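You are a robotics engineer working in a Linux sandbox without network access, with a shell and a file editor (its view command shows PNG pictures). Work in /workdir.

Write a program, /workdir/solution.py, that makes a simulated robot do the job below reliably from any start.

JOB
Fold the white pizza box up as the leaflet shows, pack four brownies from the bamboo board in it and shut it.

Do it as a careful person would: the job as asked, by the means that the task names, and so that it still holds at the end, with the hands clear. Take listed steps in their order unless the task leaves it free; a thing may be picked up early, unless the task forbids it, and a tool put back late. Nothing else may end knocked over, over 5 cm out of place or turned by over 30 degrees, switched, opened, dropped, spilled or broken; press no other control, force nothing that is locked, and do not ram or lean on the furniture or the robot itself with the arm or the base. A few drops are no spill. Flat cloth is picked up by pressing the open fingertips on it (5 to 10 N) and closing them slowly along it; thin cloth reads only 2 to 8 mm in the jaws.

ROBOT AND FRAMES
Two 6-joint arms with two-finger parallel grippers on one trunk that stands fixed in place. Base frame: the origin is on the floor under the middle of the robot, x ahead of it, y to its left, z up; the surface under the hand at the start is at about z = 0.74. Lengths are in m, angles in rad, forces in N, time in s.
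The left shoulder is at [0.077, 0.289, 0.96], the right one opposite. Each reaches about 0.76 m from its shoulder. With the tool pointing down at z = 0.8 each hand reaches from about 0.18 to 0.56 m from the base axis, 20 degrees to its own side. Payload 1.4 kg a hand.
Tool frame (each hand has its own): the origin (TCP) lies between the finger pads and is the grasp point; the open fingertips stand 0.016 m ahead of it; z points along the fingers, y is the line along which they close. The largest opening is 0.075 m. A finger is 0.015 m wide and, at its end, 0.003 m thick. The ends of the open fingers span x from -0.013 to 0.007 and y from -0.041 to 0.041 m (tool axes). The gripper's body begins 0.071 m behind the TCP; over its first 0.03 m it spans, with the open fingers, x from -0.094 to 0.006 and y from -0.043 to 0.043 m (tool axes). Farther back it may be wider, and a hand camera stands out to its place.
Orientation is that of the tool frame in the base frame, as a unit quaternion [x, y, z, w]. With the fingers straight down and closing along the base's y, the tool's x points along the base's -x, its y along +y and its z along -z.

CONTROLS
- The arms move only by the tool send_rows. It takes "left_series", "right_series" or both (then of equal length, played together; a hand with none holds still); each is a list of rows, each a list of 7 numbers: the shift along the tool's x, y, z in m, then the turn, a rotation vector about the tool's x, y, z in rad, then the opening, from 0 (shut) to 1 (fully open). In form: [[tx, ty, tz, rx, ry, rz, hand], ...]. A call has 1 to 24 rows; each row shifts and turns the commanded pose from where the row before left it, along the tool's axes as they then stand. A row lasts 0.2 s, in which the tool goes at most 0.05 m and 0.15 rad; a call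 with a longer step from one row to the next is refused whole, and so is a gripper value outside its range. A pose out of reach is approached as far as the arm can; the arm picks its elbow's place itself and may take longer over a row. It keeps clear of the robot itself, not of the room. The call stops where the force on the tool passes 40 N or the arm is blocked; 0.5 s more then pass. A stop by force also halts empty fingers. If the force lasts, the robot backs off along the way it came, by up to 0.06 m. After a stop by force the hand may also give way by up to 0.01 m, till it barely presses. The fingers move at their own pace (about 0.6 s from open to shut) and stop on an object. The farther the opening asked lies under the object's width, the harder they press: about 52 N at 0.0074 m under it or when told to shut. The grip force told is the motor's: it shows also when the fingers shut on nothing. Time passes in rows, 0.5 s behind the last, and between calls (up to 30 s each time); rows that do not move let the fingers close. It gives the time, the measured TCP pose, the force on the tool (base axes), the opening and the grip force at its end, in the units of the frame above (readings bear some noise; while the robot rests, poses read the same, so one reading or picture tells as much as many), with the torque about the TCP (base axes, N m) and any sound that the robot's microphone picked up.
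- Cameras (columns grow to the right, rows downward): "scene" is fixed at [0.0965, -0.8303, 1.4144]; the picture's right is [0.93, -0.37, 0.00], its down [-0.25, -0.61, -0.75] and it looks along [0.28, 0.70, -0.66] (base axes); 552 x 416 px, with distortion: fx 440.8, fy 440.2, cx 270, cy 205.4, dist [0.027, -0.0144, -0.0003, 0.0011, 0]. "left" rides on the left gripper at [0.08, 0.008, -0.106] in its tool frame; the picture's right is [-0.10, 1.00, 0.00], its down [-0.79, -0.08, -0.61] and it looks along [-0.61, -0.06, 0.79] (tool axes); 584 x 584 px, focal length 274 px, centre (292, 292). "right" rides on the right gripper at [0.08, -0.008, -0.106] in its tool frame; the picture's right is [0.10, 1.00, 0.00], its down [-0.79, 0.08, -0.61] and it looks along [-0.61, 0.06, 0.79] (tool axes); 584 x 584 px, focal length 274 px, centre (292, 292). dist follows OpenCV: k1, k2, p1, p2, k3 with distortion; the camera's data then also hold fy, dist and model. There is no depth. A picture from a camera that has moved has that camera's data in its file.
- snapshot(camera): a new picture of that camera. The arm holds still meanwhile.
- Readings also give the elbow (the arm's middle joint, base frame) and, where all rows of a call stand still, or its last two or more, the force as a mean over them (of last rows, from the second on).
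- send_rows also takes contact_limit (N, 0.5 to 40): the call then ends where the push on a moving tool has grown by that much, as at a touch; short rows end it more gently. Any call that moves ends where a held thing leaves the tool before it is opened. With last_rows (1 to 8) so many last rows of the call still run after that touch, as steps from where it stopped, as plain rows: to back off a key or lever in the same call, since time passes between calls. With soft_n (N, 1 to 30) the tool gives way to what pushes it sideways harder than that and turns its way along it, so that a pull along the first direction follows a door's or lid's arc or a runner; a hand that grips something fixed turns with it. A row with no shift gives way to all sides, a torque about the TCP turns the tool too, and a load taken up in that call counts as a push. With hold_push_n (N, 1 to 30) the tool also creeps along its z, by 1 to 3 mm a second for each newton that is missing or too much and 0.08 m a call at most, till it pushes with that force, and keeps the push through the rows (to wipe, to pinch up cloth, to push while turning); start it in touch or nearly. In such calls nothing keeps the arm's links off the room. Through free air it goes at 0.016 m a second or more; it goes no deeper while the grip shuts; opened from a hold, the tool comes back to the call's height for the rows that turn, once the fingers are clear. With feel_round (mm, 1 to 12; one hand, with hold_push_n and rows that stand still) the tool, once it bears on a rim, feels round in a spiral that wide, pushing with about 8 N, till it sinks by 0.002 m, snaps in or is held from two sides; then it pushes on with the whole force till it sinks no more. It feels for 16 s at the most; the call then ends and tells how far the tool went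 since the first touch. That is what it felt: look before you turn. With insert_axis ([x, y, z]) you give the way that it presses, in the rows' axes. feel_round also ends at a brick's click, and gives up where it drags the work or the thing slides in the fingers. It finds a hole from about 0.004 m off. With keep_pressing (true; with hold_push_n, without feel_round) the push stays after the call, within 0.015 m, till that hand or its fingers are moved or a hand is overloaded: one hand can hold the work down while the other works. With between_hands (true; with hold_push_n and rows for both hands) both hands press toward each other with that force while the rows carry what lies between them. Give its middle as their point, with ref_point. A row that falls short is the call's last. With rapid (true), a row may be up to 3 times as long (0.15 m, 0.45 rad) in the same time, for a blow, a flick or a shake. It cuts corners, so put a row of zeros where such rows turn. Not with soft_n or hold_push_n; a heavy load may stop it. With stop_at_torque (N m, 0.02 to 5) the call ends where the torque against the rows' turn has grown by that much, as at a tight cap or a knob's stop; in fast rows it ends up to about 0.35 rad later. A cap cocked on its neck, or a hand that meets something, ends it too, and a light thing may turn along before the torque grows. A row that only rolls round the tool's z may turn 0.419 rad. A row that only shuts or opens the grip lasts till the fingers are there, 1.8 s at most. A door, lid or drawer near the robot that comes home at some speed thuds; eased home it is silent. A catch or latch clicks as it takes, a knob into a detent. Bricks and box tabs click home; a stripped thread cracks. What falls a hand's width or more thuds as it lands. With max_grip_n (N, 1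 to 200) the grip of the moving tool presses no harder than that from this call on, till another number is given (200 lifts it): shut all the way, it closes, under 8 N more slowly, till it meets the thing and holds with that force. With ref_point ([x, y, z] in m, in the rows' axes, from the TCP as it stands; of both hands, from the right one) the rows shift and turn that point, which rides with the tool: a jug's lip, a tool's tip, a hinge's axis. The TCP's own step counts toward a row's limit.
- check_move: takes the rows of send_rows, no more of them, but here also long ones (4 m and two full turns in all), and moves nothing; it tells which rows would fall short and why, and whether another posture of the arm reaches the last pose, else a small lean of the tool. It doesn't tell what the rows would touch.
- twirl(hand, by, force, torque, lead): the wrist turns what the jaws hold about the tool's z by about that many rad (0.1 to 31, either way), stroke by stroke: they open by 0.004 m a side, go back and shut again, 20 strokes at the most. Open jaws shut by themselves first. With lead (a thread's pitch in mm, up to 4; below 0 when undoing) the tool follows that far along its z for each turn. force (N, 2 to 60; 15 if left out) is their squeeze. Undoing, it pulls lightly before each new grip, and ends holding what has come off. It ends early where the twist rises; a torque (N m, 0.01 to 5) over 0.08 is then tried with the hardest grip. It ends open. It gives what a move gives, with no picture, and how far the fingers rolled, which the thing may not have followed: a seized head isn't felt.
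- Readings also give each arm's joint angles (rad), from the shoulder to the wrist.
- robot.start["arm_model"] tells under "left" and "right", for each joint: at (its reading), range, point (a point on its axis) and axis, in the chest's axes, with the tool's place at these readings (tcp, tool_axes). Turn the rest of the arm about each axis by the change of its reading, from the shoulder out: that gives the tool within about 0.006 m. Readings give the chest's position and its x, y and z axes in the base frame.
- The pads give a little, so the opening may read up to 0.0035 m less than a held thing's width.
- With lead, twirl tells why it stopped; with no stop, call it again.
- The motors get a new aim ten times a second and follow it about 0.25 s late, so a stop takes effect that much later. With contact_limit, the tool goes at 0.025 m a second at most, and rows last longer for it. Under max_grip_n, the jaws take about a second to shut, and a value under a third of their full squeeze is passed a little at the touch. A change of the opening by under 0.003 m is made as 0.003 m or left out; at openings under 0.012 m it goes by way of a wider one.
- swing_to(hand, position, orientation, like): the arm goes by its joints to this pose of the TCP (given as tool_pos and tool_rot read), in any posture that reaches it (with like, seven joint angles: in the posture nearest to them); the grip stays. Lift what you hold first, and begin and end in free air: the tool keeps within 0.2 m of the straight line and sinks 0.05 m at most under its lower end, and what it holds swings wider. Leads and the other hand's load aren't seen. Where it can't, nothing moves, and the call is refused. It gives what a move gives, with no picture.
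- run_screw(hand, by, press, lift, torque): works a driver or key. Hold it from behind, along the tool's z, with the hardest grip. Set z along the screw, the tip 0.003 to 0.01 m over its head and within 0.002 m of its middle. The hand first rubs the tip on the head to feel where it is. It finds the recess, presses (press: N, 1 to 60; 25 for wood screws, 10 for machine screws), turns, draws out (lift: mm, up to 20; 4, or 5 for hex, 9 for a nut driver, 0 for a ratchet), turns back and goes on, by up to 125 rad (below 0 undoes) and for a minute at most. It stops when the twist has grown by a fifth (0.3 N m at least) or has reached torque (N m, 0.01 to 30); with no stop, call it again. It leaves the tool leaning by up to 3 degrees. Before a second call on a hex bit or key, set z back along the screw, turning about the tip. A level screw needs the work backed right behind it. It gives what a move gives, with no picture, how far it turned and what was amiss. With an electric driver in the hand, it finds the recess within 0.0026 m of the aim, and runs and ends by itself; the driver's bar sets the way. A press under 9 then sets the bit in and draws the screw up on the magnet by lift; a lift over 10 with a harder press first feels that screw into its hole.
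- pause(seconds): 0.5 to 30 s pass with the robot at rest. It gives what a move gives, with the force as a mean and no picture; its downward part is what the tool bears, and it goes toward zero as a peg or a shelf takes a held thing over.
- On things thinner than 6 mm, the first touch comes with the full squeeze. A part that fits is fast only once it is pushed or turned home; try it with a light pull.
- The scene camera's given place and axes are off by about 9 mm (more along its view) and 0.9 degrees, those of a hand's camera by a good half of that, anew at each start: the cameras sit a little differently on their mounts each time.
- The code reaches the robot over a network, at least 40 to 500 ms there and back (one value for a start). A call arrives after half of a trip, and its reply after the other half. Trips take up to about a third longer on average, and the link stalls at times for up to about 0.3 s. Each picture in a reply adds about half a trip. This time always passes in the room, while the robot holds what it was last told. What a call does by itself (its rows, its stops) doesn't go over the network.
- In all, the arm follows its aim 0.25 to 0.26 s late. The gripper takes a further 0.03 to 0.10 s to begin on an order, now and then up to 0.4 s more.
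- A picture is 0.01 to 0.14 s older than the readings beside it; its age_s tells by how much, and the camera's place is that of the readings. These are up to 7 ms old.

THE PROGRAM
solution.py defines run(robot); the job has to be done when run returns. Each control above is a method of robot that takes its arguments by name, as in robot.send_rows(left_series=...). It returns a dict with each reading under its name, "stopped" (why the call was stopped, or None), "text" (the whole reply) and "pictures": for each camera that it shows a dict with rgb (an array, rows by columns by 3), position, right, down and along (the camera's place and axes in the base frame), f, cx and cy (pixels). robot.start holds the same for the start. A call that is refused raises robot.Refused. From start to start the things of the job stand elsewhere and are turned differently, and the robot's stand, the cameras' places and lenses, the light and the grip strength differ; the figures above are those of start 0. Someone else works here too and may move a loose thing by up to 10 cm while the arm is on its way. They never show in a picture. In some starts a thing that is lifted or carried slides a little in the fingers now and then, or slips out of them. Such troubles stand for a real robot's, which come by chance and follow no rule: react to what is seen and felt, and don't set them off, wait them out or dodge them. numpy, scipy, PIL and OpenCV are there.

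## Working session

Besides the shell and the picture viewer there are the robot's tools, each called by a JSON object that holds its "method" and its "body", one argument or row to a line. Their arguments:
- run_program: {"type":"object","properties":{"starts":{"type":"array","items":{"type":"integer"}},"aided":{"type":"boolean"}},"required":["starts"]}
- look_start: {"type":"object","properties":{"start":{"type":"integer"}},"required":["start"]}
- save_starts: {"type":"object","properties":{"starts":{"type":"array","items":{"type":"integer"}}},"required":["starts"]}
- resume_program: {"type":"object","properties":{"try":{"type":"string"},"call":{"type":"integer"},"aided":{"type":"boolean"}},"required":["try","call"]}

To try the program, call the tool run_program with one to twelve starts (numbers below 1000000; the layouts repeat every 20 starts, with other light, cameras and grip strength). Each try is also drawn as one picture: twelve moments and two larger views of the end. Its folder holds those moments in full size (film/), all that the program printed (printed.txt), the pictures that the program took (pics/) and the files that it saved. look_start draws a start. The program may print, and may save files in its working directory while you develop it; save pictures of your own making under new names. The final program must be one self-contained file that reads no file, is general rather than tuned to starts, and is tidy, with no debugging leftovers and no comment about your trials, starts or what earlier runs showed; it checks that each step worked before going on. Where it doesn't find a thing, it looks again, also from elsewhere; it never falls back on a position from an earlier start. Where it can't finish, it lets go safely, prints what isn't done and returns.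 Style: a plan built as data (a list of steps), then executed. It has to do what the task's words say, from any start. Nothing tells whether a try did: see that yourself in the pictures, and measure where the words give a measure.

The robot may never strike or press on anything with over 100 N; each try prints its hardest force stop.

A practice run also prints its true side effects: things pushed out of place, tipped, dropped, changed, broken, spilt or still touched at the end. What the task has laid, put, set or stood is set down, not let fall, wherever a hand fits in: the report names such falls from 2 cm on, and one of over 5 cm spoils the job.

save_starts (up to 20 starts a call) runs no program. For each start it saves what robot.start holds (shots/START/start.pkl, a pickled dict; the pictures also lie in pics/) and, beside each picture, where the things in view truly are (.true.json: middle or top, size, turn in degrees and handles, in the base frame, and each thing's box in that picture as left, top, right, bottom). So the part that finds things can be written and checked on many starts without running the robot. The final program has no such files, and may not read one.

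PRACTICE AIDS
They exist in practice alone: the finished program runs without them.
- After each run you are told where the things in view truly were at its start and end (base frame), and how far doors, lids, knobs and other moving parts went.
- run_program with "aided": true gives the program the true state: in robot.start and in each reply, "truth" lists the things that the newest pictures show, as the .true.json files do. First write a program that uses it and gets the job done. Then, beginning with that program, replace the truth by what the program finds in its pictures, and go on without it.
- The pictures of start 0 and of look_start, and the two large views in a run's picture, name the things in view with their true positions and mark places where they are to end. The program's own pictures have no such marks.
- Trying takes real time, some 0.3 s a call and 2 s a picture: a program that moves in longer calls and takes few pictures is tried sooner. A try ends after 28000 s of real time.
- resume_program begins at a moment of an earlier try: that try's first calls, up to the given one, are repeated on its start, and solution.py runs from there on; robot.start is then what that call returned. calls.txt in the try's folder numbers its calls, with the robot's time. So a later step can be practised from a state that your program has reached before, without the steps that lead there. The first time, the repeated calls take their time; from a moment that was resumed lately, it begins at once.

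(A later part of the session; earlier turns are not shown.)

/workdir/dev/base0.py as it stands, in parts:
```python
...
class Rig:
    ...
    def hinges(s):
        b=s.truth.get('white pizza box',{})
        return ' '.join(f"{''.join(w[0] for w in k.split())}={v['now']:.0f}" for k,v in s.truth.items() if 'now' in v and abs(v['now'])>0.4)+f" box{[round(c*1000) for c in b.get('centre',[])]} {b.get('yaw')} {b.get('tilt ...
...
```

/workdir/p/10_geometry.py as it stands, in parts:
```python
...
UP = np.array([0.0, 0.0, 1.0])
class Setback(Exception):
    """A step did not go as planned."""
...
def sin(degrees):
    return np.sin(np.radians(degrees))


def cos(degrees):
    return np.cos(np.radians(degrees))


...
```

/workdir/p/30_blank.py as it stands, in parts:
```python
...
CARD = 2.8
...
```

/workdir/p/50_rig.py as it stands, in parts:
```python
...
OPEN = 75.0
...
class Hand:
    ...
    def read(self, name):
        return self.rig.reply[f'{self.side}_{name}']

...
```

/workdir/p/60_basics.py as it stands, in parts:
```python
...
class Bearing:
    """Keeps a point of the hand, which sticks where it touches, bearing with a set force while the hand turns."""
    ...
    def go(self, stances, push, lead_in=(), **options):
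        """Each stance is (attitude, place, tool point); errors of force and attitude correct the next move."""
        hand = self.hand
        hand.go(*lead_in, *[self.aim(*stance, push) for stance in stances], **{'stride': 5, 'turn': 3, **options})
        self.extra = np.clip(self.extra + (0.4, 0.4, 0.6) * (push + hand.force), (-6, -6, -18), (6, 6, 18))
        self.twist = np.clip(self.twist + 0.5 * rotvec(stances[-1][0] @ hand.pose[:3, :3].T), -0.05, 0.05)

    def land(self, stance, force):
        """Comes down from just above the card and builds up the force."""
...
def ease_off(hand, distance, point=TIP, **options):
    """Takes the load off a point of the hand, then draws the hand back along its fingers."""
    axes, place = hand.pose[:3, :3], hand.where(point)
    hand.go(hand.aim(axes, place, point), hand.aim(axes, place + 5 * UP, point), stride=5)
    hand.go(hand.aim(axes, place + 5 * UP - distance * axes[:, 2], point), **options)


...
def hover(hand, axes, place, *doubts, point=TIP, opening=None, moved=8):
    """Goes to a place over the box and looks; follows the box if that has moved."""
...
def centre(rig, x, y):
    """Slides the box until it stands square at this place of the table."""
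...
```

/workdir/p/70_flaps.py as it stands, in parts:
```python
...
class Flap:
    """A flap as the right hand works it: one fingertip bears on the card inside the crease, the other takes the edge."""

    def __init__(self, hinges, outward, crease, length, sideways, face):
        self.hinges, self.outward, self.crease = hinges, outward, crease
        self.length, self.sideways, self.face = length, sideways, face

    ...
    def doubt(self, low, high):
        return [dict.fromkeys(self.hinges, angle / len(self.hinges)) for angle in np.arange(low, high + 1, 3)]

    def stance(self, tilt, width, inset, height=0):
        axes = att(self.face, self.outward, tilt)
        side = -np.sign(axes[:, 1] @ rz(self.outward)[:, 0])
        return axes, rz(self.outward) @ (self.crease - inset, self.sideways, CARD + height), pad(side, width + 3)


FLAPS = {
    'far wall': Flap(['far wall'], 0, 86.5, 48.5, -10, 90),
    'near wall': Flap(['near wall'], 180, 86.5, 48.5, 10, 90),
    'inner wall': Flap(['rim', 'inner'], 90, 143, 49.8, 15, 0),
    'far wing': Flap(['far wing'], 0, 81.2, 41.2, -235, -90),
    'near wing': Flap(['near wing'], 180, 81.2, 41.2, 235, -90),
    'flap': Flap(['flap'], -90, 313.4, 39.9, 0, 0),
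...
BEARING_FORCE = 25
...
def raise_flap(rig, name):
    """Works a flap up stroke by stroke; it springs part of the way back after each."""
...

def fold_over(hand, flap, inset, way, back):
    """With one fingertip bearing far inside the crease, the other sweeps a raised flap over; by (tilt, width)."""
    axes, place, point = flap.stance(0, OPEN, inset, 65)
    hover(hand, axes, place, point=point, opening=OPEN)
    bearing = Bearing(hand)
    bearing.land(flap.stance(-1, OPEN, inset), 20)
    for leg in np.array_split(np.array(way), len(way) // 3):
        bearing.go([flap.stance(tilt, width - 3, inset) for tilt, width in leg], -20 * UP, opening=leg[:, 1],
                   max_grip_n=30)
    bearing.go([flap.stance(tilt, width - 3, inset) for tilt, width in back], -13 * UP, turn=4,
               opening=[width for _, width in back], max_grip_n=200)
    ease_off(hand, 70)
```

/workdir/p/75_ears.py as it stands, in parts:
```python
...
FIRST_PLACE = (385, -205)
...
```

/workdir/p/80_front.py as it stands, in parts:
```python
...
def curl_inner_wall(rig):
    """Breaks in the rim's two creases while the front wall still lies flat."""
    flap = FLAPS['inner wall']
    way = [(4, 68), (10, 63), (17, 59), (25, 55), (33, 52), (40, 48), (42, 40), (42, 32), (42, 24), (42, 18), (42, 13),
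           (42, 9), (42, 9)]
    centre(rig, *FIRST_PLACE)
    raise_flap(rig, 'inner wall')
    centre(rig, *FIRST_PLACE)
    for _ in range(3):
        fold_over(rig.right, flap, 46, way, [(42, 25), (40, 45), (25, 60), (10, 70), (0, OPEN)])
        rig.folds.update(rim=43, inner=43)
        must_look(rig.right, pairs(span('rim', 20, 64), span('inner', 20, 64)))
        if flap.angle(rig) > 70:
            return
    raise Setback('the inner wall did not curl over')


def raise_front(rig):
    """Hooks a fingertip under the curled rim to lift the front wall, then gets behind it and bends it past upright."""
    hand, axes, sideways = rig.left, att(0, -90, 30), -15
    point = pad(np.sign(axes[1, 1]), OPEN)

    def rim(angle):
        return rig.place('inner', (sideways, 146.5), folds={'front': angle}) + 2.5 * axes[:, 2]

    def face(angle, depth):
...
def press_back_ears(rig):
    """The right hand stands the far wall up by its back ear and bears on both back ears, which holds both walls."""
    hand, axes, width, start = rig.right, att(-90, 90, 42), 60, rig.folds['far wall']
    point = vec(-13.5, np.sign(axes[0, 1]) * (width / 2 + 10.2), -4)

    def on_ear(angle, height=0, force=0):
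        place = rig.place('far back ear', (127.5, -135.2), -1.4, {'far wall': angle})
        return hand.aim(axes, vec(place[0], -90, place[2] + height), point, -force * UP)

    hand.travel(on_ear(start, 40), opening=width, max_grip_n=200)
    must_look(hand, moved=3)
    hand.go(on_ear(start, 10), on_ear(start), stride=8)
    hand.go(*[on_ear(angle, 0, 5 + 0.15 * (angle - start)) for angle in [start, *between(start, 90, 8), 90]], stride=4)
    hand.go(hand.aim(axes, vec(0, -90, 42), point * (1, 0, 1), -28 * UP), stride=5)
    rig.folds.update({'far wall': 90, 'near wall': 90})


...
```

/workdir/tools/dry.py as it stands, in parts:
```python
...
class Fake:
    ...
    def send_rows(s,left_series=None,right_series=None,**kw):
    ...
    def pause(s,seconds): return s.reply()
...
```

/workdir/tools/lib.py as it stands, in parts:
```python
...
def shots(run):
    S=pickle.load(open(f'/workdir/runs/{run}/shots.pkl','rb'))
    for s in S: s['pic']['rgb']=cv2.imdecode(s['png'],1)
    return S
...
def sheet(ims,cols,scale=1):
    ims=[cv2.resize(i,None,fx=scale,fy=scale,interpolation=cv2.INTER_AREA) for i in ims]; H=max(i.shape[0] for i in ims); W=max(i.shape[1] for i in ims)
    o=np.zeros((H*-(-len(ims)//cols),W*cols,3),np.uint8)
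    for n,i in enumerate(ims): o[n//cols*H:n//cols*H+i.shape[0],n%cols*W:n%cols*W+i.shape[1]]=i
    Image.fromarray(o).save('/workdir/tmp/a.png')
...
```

```bash
cd /workdir; cut -c1-150 runs/059_start8/log.txt
```

```text
== fold_ear far back ear @1 t377
4 look L 132/142 s0 d(0,2,0) sd(1.1,0.9,0.2)  | F=54 N=54 Nb=92 box=(389,-203)2
11 look R 140/141 s1 d(0,-2,-0) sd(1.0,1.0,0.2)  | 
12 sweep R(115,-124,40) e(0,1,1) r(0,0,0) F(1,0,1) w39 g0 | 
13 sweep R(75,-74,57) e(4,-3,1) r(-1,0,-0) F(0,-1,0) w39 g0 | F=59 Fb=112
14 sweep R(82,-103,108) e(2,-1,-0) r(0,1,0) F(0,1,-0) w39 g0 | F=50 Fb=56
15 look R 128/141 s0 d(0,0,0) sd(1.2,1.0,0.2) Fb~53/56 | 
16 crease R(94,-108,57) e(0,2,0) r(0,0,-0) F(0,0,0) w30 g0 | 
17 crease R(91,-59,27) e(2,-4,1) r(-1,0,-0) F(0,-1,-0) w52 g0 | F=53 Fb=137
18 crease R(104,-52,27) e(5,-2,1) r(-1,-1,-0) F(0,-1,1) w20 g2 | F=57 Fb=172
19 grip:crease R(103,-51,29) e(4,-1,3) r(-1,0,0) F(-1,-2,5) w17 g8 | F=62
20 crease R(78,-93,113) e(0,0,-2) r(0,1,0) F(-3,0,0) w55 g0 | F=51 Fb=92
21 look R 165/169 s0 d(0,0,-0) sd(1.1,1.0,0.2)  | 
25 __exit__ L(-44,20,86) e(1,-2,3) r(0,0,0) F(2,-4,-0) w0 g42 | box=(390,-204)2
== fold_ear far front ear @26 t438
29 look L 138/146 s0 d(1,1,0) sd(1.1,0.9,0.2)  | 
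34 look R 143/155 s1 d(0,-1,-0) sd(1.1,0.9,0.2)  | 
35 sweep R(118,127,36) e(1,2,-0) r(0,0,0) F(0,-1,0) w40 g0 | 
36 sweep R(75,74,56) e(3,3,-0) r(1,0,0) F(0,1,1) w40 g0 | F=68 Ff=112
37 sweep R(79,104,108) e(-1,2,-1) r(0,0,0) F(3,1,-1) w40 g0 | F=54 Ff=56
38 look R 173/174 s1 d(1,1,0) sd(1.2,0.9,0.2)  | 
39 crease R(90,109,58) e(0,-1,1) r(0,0,-0) F(0,0,2) w31 g0 | 
40 crease R(93,59,25) e(4,4,-1) r(1,-1,0) F(4,1,-0) w48 g1 | F=56 Ff=139
41 crease R(101,53,26) e(2,3,0) r(1,0,0) F(1,1,0) w29 g0 | F=55 Ff=162
42 grip:crease R(98,53,27) e(-1,3,1) r(0,0,-1) F(-1,0,4) w16 g9 | F=68 Ff=172
43 crease R(79,94,114) e(1,1,-1) r(0,0,0) F(-1,0,-1) w55 g0 | F=52 Ff=94
44 look R 173/184 s0 d(-1,0,-0) sd(1.1,1.0,0.2)  | 
48 __exit__ L(-44,18,82) e(1,-4,-1) r(0,0,-0) F(2,-4,-1) w0 g43 | 
== fold_ear near front ear @49 t498
52 look R 228/235 s0 d(-1,0,0) sd(1.1,1.0,0.2)  | 
57 look L 214/216 s1 d(0,-1,-0) sd(1.1,0.9,0.2) Fb~92/86 | F=55 Fb=86 box=(391,-204)2
58 sweep L(-117,125,39) e(-2,0,1) r(0,0,0) F(0,0,1) w40 g0 | 
59 sweep L(-77,78,56) e(-5,7,-0) r(2,1,0) F(-3,5,1) w40 g1 | N=71 Nf=120
60 sweep L(-82,101,107) e(-2,-1,-2) r(0,0,0) F(1,-1,-1) w40 g0 | N=52 Nf=61
61 look L 227/233 s1 d(-1,0,-0) sd(1.1,0.8,0.2)  | 
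62 crease L(-90,105,60) e(0,-2,2) r(0,0,0) F(0,0,1) w31 g0 | Fb=85 box=(390,-204)2
63 crease L(-90,54,25) e(-1,-1,-1) r(0,0,0) F(3,-2,0) w48 g0 | N=57 Nf=144
64 crease L(-100,48,27) e(-1,-2,1) r(0,0,0) F(2,-4,0) w30 g0 | N=55 Nf=162
65 grip:crease L(-96,47,31) e(3,-3,5) r(0,-1,-0) F(2,-2,5) w14 g10 | N=70 Nf=172
66 crease L(-79,92,114) e(-1,-1,-1) r(0,0,0) F(0,1,-1) w54 g0 | N=53 Nf=91
67 look L 189/197 s1 d(1,1,0) sd(1.1,0.9,0.2)  | 
71 __exit__ R(10,-62,88) e(2,1,-2) r(0,1,-0) F(0,0,-2) w0 g38 | Fb=84
== curl_inner_wall @72 t548
74 look R 159/169 s0 d(0,1,0) sd(1.1,1.0,0.2)  | 
75 raise_fla R(-16,127,17) e(-1,-1,-0) r(0,1,0) F(-1,0,1) w69 g0 | 
76 look R 132/145 s0 d(0,1,0) sd(0.9,0.9,0.2)  | 
81 grip:roll_edge R(-14,131,3) e(1,3,1) r(1,1,1) F(1,0,25) w59 g9 | box=(390,-200)2
82 roll_edge R(-14,139,5) e(0,4,2) r(1,0,0) F(-2,7,24) w53 g8 | F=54 Ff=118 rim=18 in=29
83 roll_edge R(-14,141,13) e(0,1,1) r(0,1,0) F(0,0,-0) w65 g0 | F=53 Ff=109 rim=3 in=9 box=(391,-204)2
84 raise_fla R(-16,127,53) e(-1,-1,0) r(0,0,0) F(-2,-2,0) w65 g0 | Ff=94 box=(392,-204)2
86 look R 163/167 s0 d(1,1,-0) sd(1.1,1.0,0.2) F~57/53 | 
87 raise_fla R(-15,128,17) e(0,0,0) r(0,0,0) F(1,0,1) w70 g0 | 
88 look R 126/143 s0 d(0,-1,-0) sd(1.0,0.9,0.2)  | 
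92 grip:roll_edge R(-17,124,3) e(-2,-4,1) r(-1,1,0) F(-1,0,24) w60 g7 | 
93 roll_edge R(-16,131,3) e(1,2,1) r(0,0,-0) F(0,3,26) w52 g7 | Ff=122 rim=14 in=49
94 roll_edge R(-17,133,11) e(-1,1,-1) r(0,0,0) F(-1,0,0) w64 g0 | Ff=115 rim=4 in=20 box=(392,-206)1
95 raise_fla R(-15,128,54) e(0,0,1) r(0,0,0) F(1,1,-1) w64 g0 | Ff=94
97 look R 165/169 s0 d(1,-1,-0) sd(1.1,1.0,0.2) rim~11/4 in~12/20 | 
98 raise_fla R(-17,129,18) e(-2,1,1) r(0,0,0) F(0,-1,2) w67 g0 | 
99 look R 136/144 s0 d(0,-1,-0) sd(1.0,0.9,0.2)  | 
103 grip:roll_edge R(-17,125,3) e(-2,-3,0) r(-1,1,0) F(1,0,26) w56 g5 | 
104 roll_edge R(-15,134,3) e(2,4,0) r(1,-1,0) F(-1,5,21) w43 g6 | Ff=115 rim=11 in=63 box=(392,-207)1
105 roll_edge R(-15,138,12) e(0,0,-1) r(0,0,0) F(0,0,-1) w55 g0 | Ff=101 rim=5 in=29 box=(394,-216)2
106 raise_fla R(-15,129,55) e(0,1,2) r(0,0,0) F(-2,-2,-0) w65 g0 | Ff=94
108 look R 164/174 s1 d(1,-9,0) sd(1.1,1.0,0.2) rim~15/5 in~18/29 | 
109 raise_fla R(-16,137,17) e(-1,3,0) r(0,0,-0) F(0,0,1) w57 g0 | 
110 look R 131/145 s1 d(0,-1,-0) sd(1.0,1.0,0.2)  | 
114 close_upr R(-14,137,3) e(1,3,0) r(1,0,-0) F(2,2,22) w35 g3 | rim=10 in=45
115 close_upr R(-14,138,3) e(1,4,0) r(1,0,0) F(0,2,21) w26 g6 | in=56
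116 close_upr R(-13,137,3) e(2,3,-0) r(1,0,-0) F(2,0,18) w13 g3 | rim=17 in=65
117 close_upr R(-13,142,5) e(2,3,2) r(1,0,-0) F(4,1,3) w2 g37 | rim=16 in=82 box=(394,-217)1
118 close_upr R(-14,139,7) e(1,1,0) r(0,0,-0) F(2,3,1) w2 g28 | fr=3 rim=18 in=88 box=(394,-219)1
119 close_upr R(-15,138,8) e(0,-1,1) r(0,1,-0) F(-2,-1,2) w2 g28 | fr=4 rim=12 in=73 box=(394,-221)1
120 close_upr R(-16,135,9) e(-1,-1,0) r(0,0,0) F(-2,-1,0) w54 g0 | fr=1 rim=6 in=45 box=(396,-227)1
121 raise_fla R(-17,132,51) e(-2,-2,-2) r(0,0,0) F(1,-1,-1) w64 g0 | 
123 look R 125/130 s2 d(2,-11,-0) sd(1.1,1.0,0.2) rim~24/6 in~26/45 | 
125 look R 200/206 s1 d(-1,1,0) sd(1.0,1.0,0.2)  | 
130 slide R(1,-5,2) e(3,-1,-0) r(0,0,1) F(3,-5,17) w75 g2 | Ff=93 box=(393,-218)1
131 slide R(-2,7,3) e(6,-1,-0) r(0,-1,0) F(4,-5,18) w75 g2 | box=(389,-208)1
135 look R 199/205 s1 d(-2,-2,1) sd(1.0,1.0,0.2)  | 
137 look R 138/145 s0 d(1,-1,-0) sd(1.1,1.0,0.2)  | 
143 fold_over R(-14,103,5) e(1,6,2) r(2,0,-0) F(1,4,21) w54 g0 | Ff=121 fr=0 rim=3 in=16 box=(389,-224)1
144 fold_over R(-17,102,6) e(-2,5,3) r(1,1,0) F(-3,3,18) w40 g0 | F=52 Ff=141 box=(390,-223)1
145 fold_over R(-15,103,7) e(0,6,4) r(2,1,0) F(-1,3,20) w18 g0 | Ff=142
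146 fold_over R(-16,102,6) e(-1,5,3) r(1,0,0) F(-1,0,22) w7 g0 | Ff=144
147 fold_over R(-18,102,3) e(-3,5,0) r(1,1,-0) F(0,-3,11) w75 g1 | F=51 Ff=94
150 look R 166/171 s3 d(1,-14,0) sd(1.2,1.0,0.3) rim~7/3 in~11/16 | 
152 look R 158/169 s0 d(0,-1,-0) sd(1.1,1.0,0.2)  | 
156 fold_over R(-18,93,4) e(-3,-4,1) r(-2,1,-1) F(0,1,22) w54 g0 | F=69 Ff=127 in=14 box=(397,-226)4
157 fold_over R(-20,94,5) e(-5,-3,2) r(-1,2,-1) F(-2,-3,26) w38 g0 | F=88 Ff=146 box=(398,-225)5
158 fold_over R(-20,96,6) e(-5,-1,3) r(0,1,-0) F(-2,0,20) w16 g0 | F=80 Ff=139 box=(399,-224)5
159 fold_over R(-20,96,5) e(-5,-1,2) r(0,1,0) F(1,-3,19) w7 g0 | F=55 Ff=97 box=(399,-223)5
160 fold_over R(-24,92,3) e(-9,-5,1) r(-1,2,0) F(-1,-1,6) w75 g0 | Ff=94 rim=0 in=0 box=(398,-225)6
163 look R 194/208 s6 d(7,-3,4) sd(1.1,1.0,0.2) N~50/53 rim~7/3 in~9/14 | rim=3 in=14 box=(398,-226)6
165 look R 170/181 s0 d(0,1,0) sd(1.1,1.0,0.2)  | 
170 fold_over R(-23,92,3) e(-8,-5,0) r(-2,2,-0) F(-2,2,20) w54 g0 | F=72 Ff=121 box=(403,-226)7
171 fold_over R(-23,94,5) e(-8,-3,3) r(-1,2,0) F(-1,-2,26) w38 g0 | F=79 Ff=132 box=(404,-225)8
172 fold_over R(-23,95,5) e(-8,-2,2) r(0,2,-0) F(0,-1,20) w16 g0 | F=55 Ff=94 box=(404,-224)8
173 fold_over R(-22,96,5) e(-7,-1,2) r(0,2,0) F(1,0,18) w8 g0 | box=(404,-224)7
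174 fold_over R(-24,94,3) e(-9,-3,-0) r(0,2,0) F(-1,-1,8) w75 g0 | rim=0 in=0
177 look R 194/207 s2 d(6,1,2) sd(1.1,1.0,0.2) rim~7/3 in~10/14 | rim=3 in=14
SETBACK the inner wall did not curl over
== end @177 t739
    
```

```bash
cd /workdir; for f in $(grep -l '== curl' runs/0[0-5]*/log.txt runs/0[0-5]*/printed.txt 2>/dev/null | head -4); do echo $f; grep -B8 -A22 '== curl' $f | cut -c1-130; done | tail -70
```

```text
runs/030_start0/log.txt
== slide @4
[12] land R(-1,-20,1) e(-1,1,5) F(-2,-1,13) w75 g0 | F=52 N=52 Ff=90 Nf=82 Fb=89 Nb=90 fr=1 rim=25 in=41 box=(384,-288,1)-7t0
[13] slide R(-2,-39,5) e(-2,-16,8) F(2,-6,16) w74 g0 | fr=0 in=40 box=(377,-237,1)-5t0
[14] slide R(-4,-20,5) e(-6,-16,8) F(-0,-7,18) w74 g0 | box=(375,-220,1)-5t0
[15] slide R(-4,-20,4) e(-9,-16,8) F(-0,-6,17) w74 g0 | 
[18] slid R(4,-6,79) e(-0,-1,-1) F(1,-0,-1) w75 g0 | box=(375,-219,2)-5t0
== curl @18
[27] curl R(-21,93,-1) e(-2,14,17) F(-6,-0,27) w54 g0 | F=64 Ff=118 fr=7 rim=39 in=60 box=(378,-220,1)-4t0
[28] curl R(-21,96,-1) e(-3,20,27) F(-6,-4,29) w40 g0 | F=77 Ff=136 fr=6 rim=53 in=77 box=(379,-220,1)-3t0
[29] curl R(-20,98,-0) e(-2,23,29) F(-5,-6,28) w17 g0 | F=75 Ff=134 fr=0 rim=71 in=98 box=(382,-219,2)-2t0
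[30] curl R(-19,100,1) e(-1,25,30) F(0,-5,23) w8 g3 | F=53 Ff=90 rim=75 in=104 box=(382,-218,2)-2t0
[31] open R(-18,99,1) e(-4,1,9) F(-1,0,13) w75 g0 | Ff=87 rim=34 in=54
[33] up R(-16,97,81) e(-1,0,-2) F(-0,-0,-2) w75 g0 | Ff=86 box=(383,-218,2)-2t0
== park R @34
[36] end 
runs/059_start8/log.txt
61 look L 227/233 s1 d(-1,0,-0) sd(1.1,0.8,0.2)  | 
62 crease L(-90,105,60) e(0,-2,2) r(0,0,0) F(0,0,1) w31 g0 | Fb=85 box=(390,-204)2
63 crease L(-90,54,25) e(-1,-1,-1) r(0,0,0) F(3,-2,0) w48 g0 | N=57 Nf=144
64 crease L(-100,48,27) e(-1,-2,1) r(0,0,0) F(2,-4,0) w30 g0 | N=55 Nf=162
65 grip:crease L(-96,47,31) e(3,-3,5) r(0,-1,-0) F(2,-2,5) w14 g10 | N=70 Nf=172
66 crease L(-79,92,114) e(-1,-1,-1) r(0,0,0) F(0,1,-1) w54 g0 | N=53 Nf=91
67 look L 189/197 s1 d(1,1,0) sd(1.1,0.9,0.2)  | 
71 __exit__ R(10,-62,88) e(2,1,-2) r(0,1,-0) F(0,0,-2) w0 g38 | Fb=84
== curl_inner_wall @72 t548
74 look R 159/169 s0 d(0,1,0) sd(1.1,1.0,0.2)  | 
75 raise_fla R(-16,127,17) e(-1,-1,-0) r(0,1,0) F(-1,0,1) w69 g0 | 
76 look R 132/145 s0 d(0,1,0) sd(0.9,0.9,0.2)  | 
81 grip:roll_edge R(-14,131,3) e(1,3,1) r(1,1,1) F(1,0,25) w59 g9 | box=(390,-200)2
82 roll_edge R(-14,139,5) e(0,4,2) r(1,0,0) F(-2,7,24) w53 g8 | F=54 Ff=118 rim=18 in=29
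83 roll_edge R(-14,141,13) e(0,1,1) r(0,1,0) F(0,0,-0) w65 g0 | F=53 Ff=109 rim=3 in=9 box=(391,-204)2
84 raise_fla R(-16,127,53) e(-1,-1,0) r(0,0,0) F(-2,-2,0) w65 g0 | Ff=94 box=(392,-204)2
86 look R 163/167 s0 d(1,1,-0) sd(1.1,1.0,0.2) F~57/53 | 
87 raise_fla R(-15,128,17) e(0,0,0) r(0,0,0) F(1,0,1) w70 g0 | 
88 look R 126/143 s0 d(0,-1,-0) sd(1.0,0.9,0.2)  | 
92 grip:roll_edge R(-17,124,3) e(-2,-4,1) r(-1,1,0) F(-1,0,24) w60 g7 | 
93 roll_edge R(-16,131,3) e(1,2,1) r(0,0,-0) F(0,3,26) w52 g7 | Ff=122 rim=14 in=49
94 roll_edge R(-17,133,11) e(-1,1,-1) r(0,0,0) F(-1,0,0) w64 g0 | Ff=115 rim=4 in=20 box=(392,-206)1
95 raise_fla R(-15,128,54) e(0,0,1) r(0,0,0) F(1,1,-1) w64 g0 | Ff=94
97 look R 165/169 s0 d(1,-1,-0) sd(1.1,1.0,0.2) rim~11/4 in~12/20 | 
98 raise_fla R(-17,129,18) e(-2,1,1) r(0,0,0) F(0,-1,2) w67 g0 | 
99 look R 136/144 s0 d(0,-1,-0) sd(1.0,0.9,0.2)  | 
103 grip:roll_edge R(-17,125,3) e(-2,-3,0) r(-1,1,0) F(1,0,26) w56 g5 | 
104 roll_edge R(-15,134,3) e(2,4,0) r(1,-1,0) F(-1,5,21) w43 g6 | Ff=115 rim=11 in=63 box=(392,-207)1
105 roll_edge R(-15,138,12) e(0,0,-1) r(0,0,0) F(0,0,-1) w55 g0 | Ff=101 rim=5 in=29 box=(394,-216)2
106 raise_fla R(-15,129,55) e(0,1,2) r(0,0,0) F(-2,-2,-0) w65 g0 | Ff=94
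108 look R 164/174 s1 d(1,-9,0) sd(1.1,1.0,0.2) rim~15/5 in~18/29 | 
```

```bash
cd /workdir; python3 - <<'E'
s=open('p/70_flaps.py').read()
a=s.index('def fold_over')
s=s[:a]+'''def fold_over(rig, name, wanted):
    """With one fingertip bearing far inside the crease, the other sweeps a raised flap over, till it rests upright."""
    hand, flap = rig.right, FLAPS[name]
    for _ in range(5):
        axes, place, point = flap.stance(0, OPEN, 40, 65)
        hover(hand, axes, place, flap.doubt(0, 100), point=point, opening=OPEN)
        if flap.angle(rig) > wanted:
            return
        if flap.angle(rig) < 40:
            raise Setback(f'the {name} has sunk back')
        inset, lever = min(48, OPEN - 6 - flap.rise - flap.length * cos(flap.angle(rig))), 0.63 * flap.length
        way = [(6, 72), (12, 68)]
        for angle in np.arange(70, 171 if inset > 0.9 * flap.length else 141, 10):
            ahead = inset + lever * cos(angle) + CARD / 2 * sin(angle)
            above = lever * sin(angle) - CARD / 2 * (1 + cos(angle)) + 2 * flap.rise * angle / 180
            way.append((np.degrees(np.arctan2(above, ahead)), np.hypot(ahead, above)))
        bearing = Bearing(hand)
        bearing.land(flap.stance(-1, OPEN, inset), BEARING_FORCE)
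        for leg in np.array_split(np.array(way), 3):
            bearing.go([flap.stance(tilt, width - 3, inset) for tilt, width in leg], -BEARING_FORCE * UP, turn=4,
                       stride=8, opening=leg[:, 1], max_grip_n=30)
        back = way[-2::-2] + [(0, OPEN)]
        bearing.go([flap.stance(tilt, width - 3, inset) for tilt, width in back], -13 * UP, turn=5, stride=10,
                   opening=[width for _, width in back], max_grip_n=200)
        ease_off(hand, 60)
    raise Setback(f'the {name} did not fold over')


'''
s=s.replace('''    def __init__(self, hinges, outward, crease, length, sideways, face):
        self.hinges, self.outward, self.crease = hinges, outward, crease
''','''    def __init__(self, hinges, outward, crease, length, sideways, face, rise=0):
        self.hinges, self.outward, self.crease, self.rise = hinges, outward, crease, rise
''').replace("[dict.fromkeys(self.hinges, angle / len(self.hinges)) for angle in np.arange(low, high + 1, 3)]","[{name: share * angle for name, share in self.hinges.items()} for angle in np.arange(low, high + 1, 3)]")
for n in ('far wall','near wall','far wing','near wing','flap'): s=s.replace(f"Flap(['{n}']","Flap({'%s': 1}"%n)
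s=s.replace("Flap(['rim', 'inner'], 90, 143, 49.8, 15, 0)","Flap({'rim': 0.33, 'inner': 0.67}, 90, 143, 49.8, 22, 0, 3)")
open('p/70_flaps.py','w').write(s)
s=open('p/80_front.py').read()
a=s.index("    flap = FLAPS['inner wall']"); b=s.index("def raise_front")
s=s[:a]+'''    centre(rig, *FIRST_PLACE)
    raise_flap(rig, 'inner wall')
    centre(rig, *FIRST_PLACE)
    fold_over(rig, 'inner wall', 78)


'''+s[b:]
open('p/80_front.py','w').write(s)
E
./b "(curl_inner_wall,),(raise_front,),(lock_front,)" "059_8:curl"
```

```text
resume 059_start8 270
```

{"method": "resume_program", "body": {
  "try": "059_start8",
  "call": 270,
  "aided": true
}}

```text
start 8: the program ran to its end; ended at 914 s after 196 calls; force stops 0; side effects: bake box front is still touched; bake box roll is still touched; bake box inner is still touched; picture: runs/060_start8/film.png
truly, at the start (base frame, m): white pizza box middle [0.376, -0.173, 0.741], turned -176.0 degrees; brownie middle [0.345, 0.077, 0.762], turned -82.0 degrees; white pizza box inside top [0.376, -0.175, 0.743], turned -176.0 degrees; brownie middle [0.415, 0.176, 0.762], turned -84.0 degrees; brownie middle [0.331, 0.161, 0.762], turned -75.0 degrees; brownie middle [0.43, 0.091, 0.762], turned -77.0 degrees; white pizza box front wall middle [0.368, -0.058, 0.741], turned to -0.0 degrees (shut 90.0, open 0.0); white pizza box right front ear middle [0.258, -0.064, 0.741], turned to -0.0 degrees (shut 90.0, open 0.0); white pizza box wall top middle [0.366, -0.031, 0.741], turned to -0.0 degrees (shut 90.0, open 0.0); white pizza box right side middle [0.266, -0.181, 0.741], turned to 0.0 degrees (shut 90.0, open 0.0); white pizza box inner wall middle [0.364, -0.004, 0.741], turned to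 0.0 degrees (shut 90.0, open 0.0); bamboo board middle [0.381, 0.126, 0.746], turned -79.0 degrees; white pizza box left front ear middle [0.478, -0.048, 0.741], turned to -0.0 degrees (shut 90.0, open 0.0); white pizza box left side middle [0.487, -0.166, 0.741], turned to 0.0 degrees (shut 90.0, open 0.0); white pizza box back wall middle [0.384, -0.289, 0.741], turned to -0.0 degrees (shut 90.0, open 0.0); white pizza box right back ear middle [0.274, -0.296, 0.741], turned to 0.0 degrees (shut 90.0, open 0.0)
truly, at the end (base frame, m): white pizza box middle [0.381, -0.161, 0.742], turned -175.0 degrees; brownie middle [0.345, 0.077, 0.762], turned -82.0 degrees; white pizza box inside top [0.381, -0.162, 0.744], turned -175.0 degrees; brownie middle [0.415, 0.176, 0.762], turned -84.0 degrees; brownie middle [0.331, 0.161, 0.762], turned -75.0 degrees; brownie middle [0.43, 0.091, 0.762], turned -77.0 degrees; white pizza box inner wall middle [0.372, -0.076, 0.769], turned to 119.7 degrees (shut 90.0, open 0.0); white pizza box front wall middle [0.372, -0.069, 0.766], turned to 90.5 degrees (shut 90.0, open 0.0); white pizza box right front ear middle [0.316, -0.078, 0.765], turned to 90.0 degrees (shut 90.0, open 0.0); white pizza box wall top middle [0.372, -0.073, 0.791], turned to 59.8 degrees (shut 90.0, open 0.0); white pizza box left front ear middle [0.428, -0.067, 0.765], turned to 90.0 degrees (shut 90.0, open 0.0); white pizza box left side middle [0.466, -0.152, 0.766], turned to 91.8 degrees (shut 90.0, open 0.0); white pizza box right side middle [0.295, -0.169, 0.766], turned to 91.8 degrees (shut 90.0, open 0.0); white pizza box left back ear middle [0.448, -0.245, 0.766], turned to 84.4 degrees (shut 90.0, open 0.0); white pizza box right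 back ear middle [0.331, -0.254, 0.766], turned to 89.9 degrees (shut 90.0, open 0.0); bamboo board middle [0.381, 0.126, 0.746], turned -79.0 degrees
truly, parts that move: white pizza box front wall turns from 90 (shut) to 0 (open) degrees: -0 at the start, -0.5 to 99.5 on the way, 90.5 at the end; white pizza box right front ear turns from 90 (shut) to 0 (open) degrees: -0 at the start, -0 to 172 on the way, 90 at the end; white pizza box wall top turns from 90 (shut) to 0 (open) degrees: -0 at the start, -0 to 59.8 on the way, 59.8 at the end; white pizza box right side turns from 90 (shut) to 0 (open) degrees: 0 at the start, 0 to 92 on the way, 91.8 at the end; white pizza box inner wall turns from 90 (shut) to 0 (open) degrees: 0 at the start, -0.2 to 125.1 on the way, 119.7 at the end; white pizza box left front ear turns from 90 (shut) to 0 (open) degrees: -0 at the start, -0 to 172 on the way, 90 at the end; white pizza box left side turns from 90 (shut) to 0 (open) degrees: 0 at the start, 0 to 92 on the way, 91.8 at the end; white pizza box back wall turns from 90 (shut) to 0 (open) degrees: -0 at the start, -0.5 to 0.4 on the way, -0.5 at the end
```

```bash
cd /workdir; cat > lg <<'E'
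#!/bin/bash
# ./lg run [from-pattern] [exclude regex]
f=$(ls -d runs/$1* | tail -1)/log.txt
awk -v p="$2" 'p==""||$0~p{f=1} f' $f | grep -vE "${3:-^$}" | sed -E 's/ sd\([^)]*\)//; s/ +\| *$//; s/  +/ /g; s/-0([,)])/0\1/g; s/ r\(0,0,0\)//' | cut -c1-140
E
chmod +x lg; ./lg 060 "" "raise_fla |grip:roll"
```

```text
== curl_inner_wall @1 t549
3 look R 165/167 s0 d(1,1,0) | F=55 N=53 Ff=94 Nf=91 Fb=84 Nb=92 box=(390,-204)2
5 look R 142/146 s0 d(-1,1,0)
11 roll_edge R(-22,136,4) e(0,2,2) r(1,0,0) F(-2,4,26) w54 g7 | F=54 Ff=118 rim=15 in=34
12 roll_edge R(-22,137,12) e(0,0,0) F(-1,0,-1) w67 g0 | Ff=115 rim=2 in=11 box=(391,-202)2
15 look R 160/163 s0 d(1,3,0)
17 look R 141/146 s0 d(0,0,0)
23 roll_edge R(-18,136,4) e(2,5,1) r(1,-1,0) F(-1,8,21) w44 g8 | F=53 Ff=106 rim=7 in=49 box=(391,-206)2
24 roll_edge R(-19,138,14) e(-2,-2,0) F(1,0,-1) w56 g0 | Ff=99 rim=1 in=21 box=(392,-211)1
27 look R 165/169 s2 d(1,-9,0) rim~8/1 in~12/21
29 look R 140/144 s1 d(0,-1,0)
34 roll_edge R(-20,134,2) e(3,4,-1) r(0,-1,0) F(0,6,16) w41 g7 | Ff=106 rim=6 in=60 box=(392,-217)1
35 roll_edge R(-20,138,13) e(0,0,1) F(3,-1,-3) w53 g0 | Ff=100 Nb=91 rim=1 in=29 box=(392,-221)1
38 look R 165/169 s1 d(0,-8,0) rim~11/1 in~18/29
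40 look R 134/141 s1 d(1,-1,0)
46 roll_edge R(-21,129,0) e(2,-6,-3) r(-3,-2,1) F(-10,-2,38) w4 g12 | F=63 Ff=112 rim=51 in=74 box=(406,-227)6
47 roll_edge R(-22,133,8) e(0,1,-1) F(2,0,-2) w16 g1 | F=54 Ff=107 fr=2 rim=39 in=65 box=(404,-227)5
50 look R 111/126 s8 d(11,-15,3)
52 look R 194/200 s1 d(-1,1,0)
57 slide R(-3,-1,2) e(3,-1,0) r(0,0,1) F(4,-6,18) w75 g2 | box=(399,-224)4
58 slide R(-9,16,3) e(7,-1,0) r(0,-1,1) F(6,-6,16) w75 g1 | Ff=93 box=(390,-210)4
62 look R 201/204 s4 d(-1,-5,3)
64 look R 132/138 s0 d(1,-1,0) rim~19/24 in~43/39
69 fold_over R(-22,96,1) e(0,-4,-2) r(-2,0,0) F(-5,1,30) w57 g0 | F=65 Ff=122 rim=38 in=62 box=(396,-213)7
70 fold_over R(-23,98,4) e(-1,-2,2) r(0,1,0) F(2,-3,29) w45 g0 | F=55 Ff=94 rim=47 in=75
71 fold_over R(-23,100,7) e(-1,-1,4) r(0,1,0) F(0,-6,30) w30 g0 | rim=51 in=92 box=(396,-212)7
72 fold_over R(-25,93,2) e(-3,-8,0) r(-2,1,0) F(-1,1,4) w75 g0 | F=54 Ff=83 Nf=90 rim=19 in=36 box=(395,-226)7
76 look R 125/132 s6 d(4,-15,3) Ff~93/83
81 fold_over R(-25,110,4) e(-3,4,2) r(0,1,0) F(-1,2,28) w52 g0 | rim=33 in=63
82 fold_over R(-23,110,6) e(-1,4,4) r(1,1,0) F(1,1,26) w40 g0 | rim=41 in=78
83 fold_over R(-23,111,10) e(-1,5,7) r(2,2,0) F(2,3,27) w26 g0 | rim=48 in=94
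84 fold_over R(-26,109,3) e(-4,3,0) r(1,2,0) F(-2,-3,9) w75 g0 | rim=25 in=50
88 look R 128/135 s0 d(1,-2,0)
92 fold_over R(-22,99,4) e(0,4,1) F(0,2,27) w58 g0 | F=55 Ff=84 rim=34 in=68
93 fold_over R(-21,99,6) e(1,4,3) r(0,1,0) F(1,1,28) w38 g0 | rim=44 in=88
94 fold_over R(-22,101,6) e(0,6,3) r(2,1,0) F(0,1,26) w21 g0 | rim=45 in=121
95 fold_over R(-24,98,2) e(-2,3,0) r(1,1,0) F(-1,-2,10) w75 g0 | rim=25 in=64
99 look R 110/122 s0 d(-1,2,0) rim~29/25 in~57/64
== raise_front @99 t729
101 look R 191/202 s1 d(0,-1,0)
106 slide R(-2,-19,3) e(2,1,0) r(0,0,1) F(3,4,18) w75 g0 | box=(394,-228)7
107 slide R(-3,-10,3) e(4,-2,0) r(-1,0,1) F(3,-5,15) w75 g0 | box=(391,-219)6
108 slide R(-6,5,3) e(5,-2,0) r(-1,-1,1) F(4,-6,16) w75 g0 | box=(387,-208)6
112 look R 185/197 s8 d(-1,-1,5) | box=(387,-207)6
117 slide R(-1,-28,3) e(0,2,0) r(1,0,1) F(0,5,15) w75 g1 | box=(388,-219)5
118 slide R(-4,-13,3) e(-1,1,0) r(0,1,0) F(-1,-4,12) w75 g0 | box=(386,-206)4
122 look R 191/201 s6 d(2,0,5) | box=(386,-205)4
124 look R 199/209 s1 d(0,0,0)
130 raise_fro L(-16,160,34) e(-1,-1,2) r(0,-1,1) F(0,-1,1) w74 g0 | F=77 Fb=86 box=(412,-199)2
131 look L 227/275 s1 d(28,6,-2) F~51/77 Ff~87/84
132 by_rim L(-17,153,6) e(-2,-1,1) r(0,0,1) F(-3,2,1) w74 g0 | Fb=85
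133 by_rim L(-16,142,4) e(-1,-3,3) r(0,-1,0) F(2,3,-1) w75 g1
134 by_rim L(-19,121,46) e(-4,-3,2) F(-2,6,0) w75 g2 | fr=53 rim=27 box=(412,-200)2
135 by_rim L(-14,158,51) e(1,1,0) F(1,0,-1) w74 g0 | fr=23 rim=26
136 raise_fro L(-13,157,51) e(2,1,0) F(0,0,-1) w74 g0
137 look L 205/224 s1 d(0,-1,0)
138 by_face L(-16,130,9) e(-1,1,1) F(-2,2,1) w74 g0
140 by_face L(-17,85,39) e(-2,1,3) F(3,6,4) w75 g2 | N=54 Ff=150 Nf=131 Fb=86 fr=100 rim=19 in=51
141 by_face L(-15,132,74) e(0,0,-2) F(-1,-2,0) w74 g0 | F=76 Ff=94 Nf=91 fr=50
142 raise_fro L(-15,142,71) e(0,-1,0) r(0,0,1) F(3,-2,-1) w74 g0
143 look L 191/207 s3 d(1,-1,0) Ff~84/94 in~56/51
144 raise_fro L(-17,143,120) e(-2,1,49) F(-3,1,0) w74 g0
148 __exit__ R(3,-50,87) e(1,-1,-2) r(-1,0,0) F(-1,0,-2) w0 g36 | F=55
== lock_front @149 t822
151 look R 176/209 s0 d(-2,1,0) F~79/55 Ff~97/94
156 slide R(-6,-2,3) e(0,2,0) F(2,-6,15) w75 g1 | fr=49 box=(407,-188)2
157 slide R(-8,8,3) e(5,1,0) r(0,-1,0) F(5,-4,17) w74 g1 | box=(401,-180)2
158 slide R(-16,19,3) e(9,0,0) r(0,-1,0) F(6,-4,16) w75 g1 | Ff=93 box=(393,-170)3
159 slide R(-27,32,3) e(9,1,0) r(0,-1,0) F(5,-5,17) w75 g1 | box=(383,-160)3
163 look R 194/199 s2 d(-1,-4,3) | box=(382,-158)3
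166 hold_near L(-81,24,50) e(0,-1,2) r(0,0,1) F(0,0,1) w50 g0
167 look L 127/139 s0 d(1,0,0)
168 hold_near L(-83,25,8) e(-1,0,2) r(0,0,1) F(0,0,1) w50 g0
169 hold_near L(-85,23,6) e(0,-2,2) r(0,-1,0) F(-1,2,1) w20 g1 | N=65 fr=48 box=(392,-159)2
170 grip:hold_near L(-84,21,7) e(1,-4,2) r(-1,-1,0) F(2,-2,2) w3 g12 | N=88 box=(385,-158)4
171 hold_near L(-81,19,8) e(4,-6,5) r(-1,-2,0) F(2,-1,12) w2 g24
173 look R 108/135 s1 d(2,0,0) N~54/88
174 press_bac R(72,-87,70) e(0,3,8) r(2,0,0) F(-2,0,5) w59 g0 | Fb=89
175 press_bac R(42,-91,45) e(2,-1,3) r(0,2,-2) F(3,0,12) w59 g0 | F=92 N=90 Fb=85 Nb=98
176 press_bac R(1,-88,48) e(1,2,6) r(1,1,-1) F(1,0,30) w58 g0 | Fb=84 Nb=96
177 release_n L(-75,23,8) e(-1,-2,1) r(0,-1,0) F(3,-4,-2) w24 g0 | N=91 Nb=95
178 release_n L(-76,24,87) e(-1,-1,-1) r(0,-1,0) F(2,-4,-1) w24 g0 | N=92 box=(384,-158)4
180 look L 168/187 s2 d(3,0,0) Ff~96/93 Nb~91/95
181 roll_inne L(-32,127,43) e(-2,-1,0) F(-1,3,0) w75 g0
182 roll_inne L(-34,95,50) e(-4,3,0) r(1,0,0) F(0,8,0) w75 g0 | fr=91 rim=21
183 roll_inne L(-32,94,39) e(-2,1,-1) r(1,0,0) F(1,6,1) w75 g0 | Nf=92
184 roll_inne L(-35,89,42) e(-5,-4,2) r(0,0,-1) F(-1,4,1) w53 g2 | Nf=93 Fb=86 Nb=98 box=(383,-160)5
185 roll_inne L(-38,93,38) e(-8,0,-2) r(0,1,0) F(-2,8,1) w46 g2 | rim=25 in=64 box=(382,-161)5
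186 roll_inne L(-37,92,39) e(-7,-1,0) r(0,1,0) F(-2,6,2) w44 g1 | rim=32 in=81
187 roll_inne L(-35,91,21) e(-5,-2,-1) r(0,1,1) F(-2,4,2) w27 g2 | Nf=92 Nb=99 fr=90 rim=40 in=110 box=(382,-161)6
 ! stopped in row 4 (left hand): the held thing left the tool; the commanded pose is now the measured one
189 roll_inne L(-34,89,14) e(-4,-4,0) r(-1,1,0) F(-1,1,6) w14 g3 | Ff=90 Nf=90 Fb=83 Nb=89 rim=46 in=125 box=(382,-161)5
190 roll_inne L(-31,87,13) e(-1,-6,0) r(-1,0,0) F(-1,-2,4) w11 g9 | fr=91 rim=50 in=124
192 seat_tabs R(-6,-68,42) e(-1,-5,-8) r(-2,0,0) F(2,-1,-2) w60 g0 | Fb=84 Nb=90 rim=58 in=121
193 seat_tabs R(-6,-76,86) e(-2,-12,36) r(-3,0,0) F(0,1,-1) w60 g0 | rim=59 in=120
194 travel:seat_tabs R(75,84,53) e(9,-2,-19) r(-3,-2,0) F(7,0,0) w15 g1 | fr=90 box=(382,-160)6
195 look R FAILED d(0,0,0) Ff~93/90 Nb~95/90 rim~90/60 in~90/120 | rim=60
SETBACK the box was not where it was looked for
== end @195 t910
 box=(381,-161)5
```

```bash
cd /workdir; ls runs/060_start8/film runs/060_start8/pics | tr '\n' ' '; cat > tmp/t.py <<'E'
exec(open('tools/lib.py').read())
S={s['n']:s for s in shots('060_start8')}
sheet([S[n]['pic']['rgb'] for n in (124,131,180,195)],2,0.9)
E
python3 tmp/t.py
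```

```text
runs/060_start8/film: 00_373s.png 01_417s.png 02_442s.png 03_492s.png 04_548s.png 05_578s.png 06_644s.png 07_680s.png 08_756s.png 09_839s.png 10_884s.png 11_914s.png  runs/060_start8/pics: 321_right.json 321_right.png 323_right.json 323_right.png 333_right.json 333_right.png 336_right.json 336_right.png 346_right.json 346_right.png 348_right.json 348_right.png 358_right.json 358_right.png 360_right.json 360_right.png 370_right.json 370_right.png 373_right.json 373_right.png 383_right.json 383_right.png 385_right.json 385_right.png 398_right.json 398_right.png 410_right.json 410_right.png 422_right.json 422_right.png 424_right.json 424_right.png 435_right.json 435_right.png 446_right.json 446_right.png 448_right.json 448_right.png 455_left.json 455_left.png 462_left.json 462_left.png 468_left.json 468_left.png 476_right.json 476_right.png 489_right.json 489_right.png 493_left.json 493_left.png 499_right.json 499_right.png 506_left.json 506_left.png 522_right.json 522_right.png 523_scene.json 523_scene.png 
```

View /workdir/tmp/a.png

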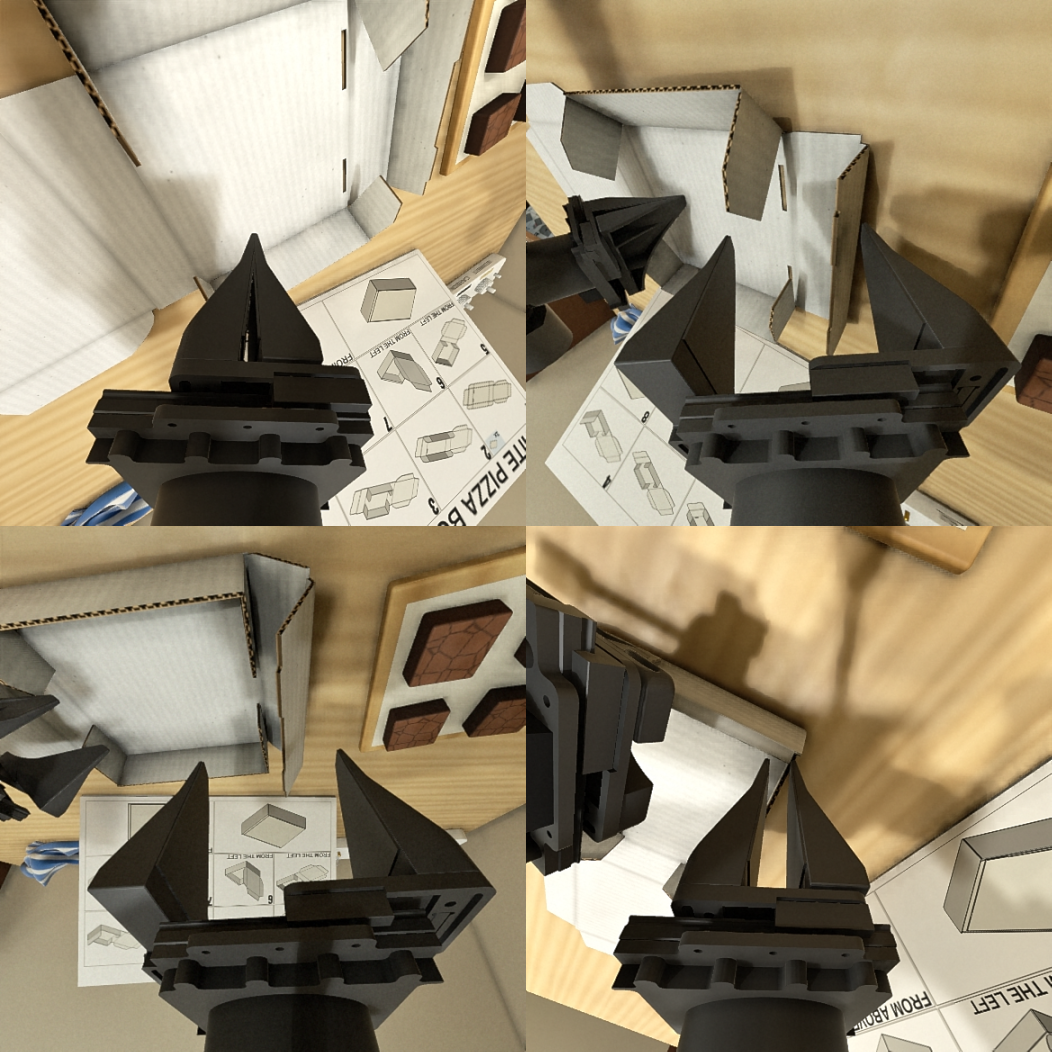

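```bash
cd /workdir; tail -14 runs/060_start8/calls.txt | cut -c1-260; grep -h -B1 -A4 'left the tool' runs/0[3-5]*/log.txt | cut -c1-170 | head -50
```

```text
453 887.2 s send_rows
454 889.0 s send_rows
455 891.0 s send_rows
456 893.0 s send_rows
457 895.3 s send_rows
458 897.5 s send_rows
459 899.5 s send_rows
460 900.9 s send_rows
461 901.9 s send_rows
462 905.8 s send_rows
463 907.0 s send_rows
464 910.4 s send_rows
465 910.6 s snapshot
466 914.1 s snapshot
[37] roll L(10,90,21) e(1,6,3) F(2,-2,3) w27 g2 | Nf=91 Ff=91 in=92
   ! stopped in row 3 (left hand): the held thing left the tool; the commanded pose is now the measured one
[39] roll L(9,89,11) e(1,0,2) F(2,-2,4) w15 g2 | N=88 Nf=90 Fb=92 Nb=95 F=88 Ff=90 fr=89 in=106 box=(379,-167,1)0t0
[41] roll L(8,91,7) e(0,-2,0) F(-0,-1,0) w9 g23 | Fb=90 fr=90 rim=72 in=108 box=(379,-167,2)1t0
[42] click L(8,91,7) e(1,-2,0) F(-0,0,1) w9 g36 | box=(379,-167,1)1t0
[44] end 
--
[16] roll L(-30,90,23) e(3,6,5) F(0,2,6) w29 g2 | Nf=91 Ff=91 rim=57 in=90
   ! stopped in row 4 (left hand): the held thing left the tool; the commanded pose is now the measured one
[18] roll L(-31,91,11) e(3,2,2) F(3,-1,3) w14 g2 | N=89 Nf=90 Fb=90 Nb=94 F=88 Ff=90 rim=66 in=109
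[20] roll L(-30,89,11) e(2,-2,1) F(2,-2,2) w8 g52 | Nb=95 rim=67 in=113 box=(378,-168,1)2t0
[21] click L(-29,90,11) e(3,-2,1) F(1,-2,1) w9 g13 | 
== seat @22
```

```bash
cd /workdir; cat > solution.py <<'E'
def run(robot):
    def show(t,r): print(t,[r[k] for k in ('right_tool_pos','right_ft_force','left_tool_pos','left_ft_force')],r['stopped'])
    show('start',robot.start); show('pause',robot.pause(seconds=1)); show('zero R',robot.send_rows(right_series=[[0,0,0,0,0,0,0.8]]*2))
E
```

```text
(no output)
```

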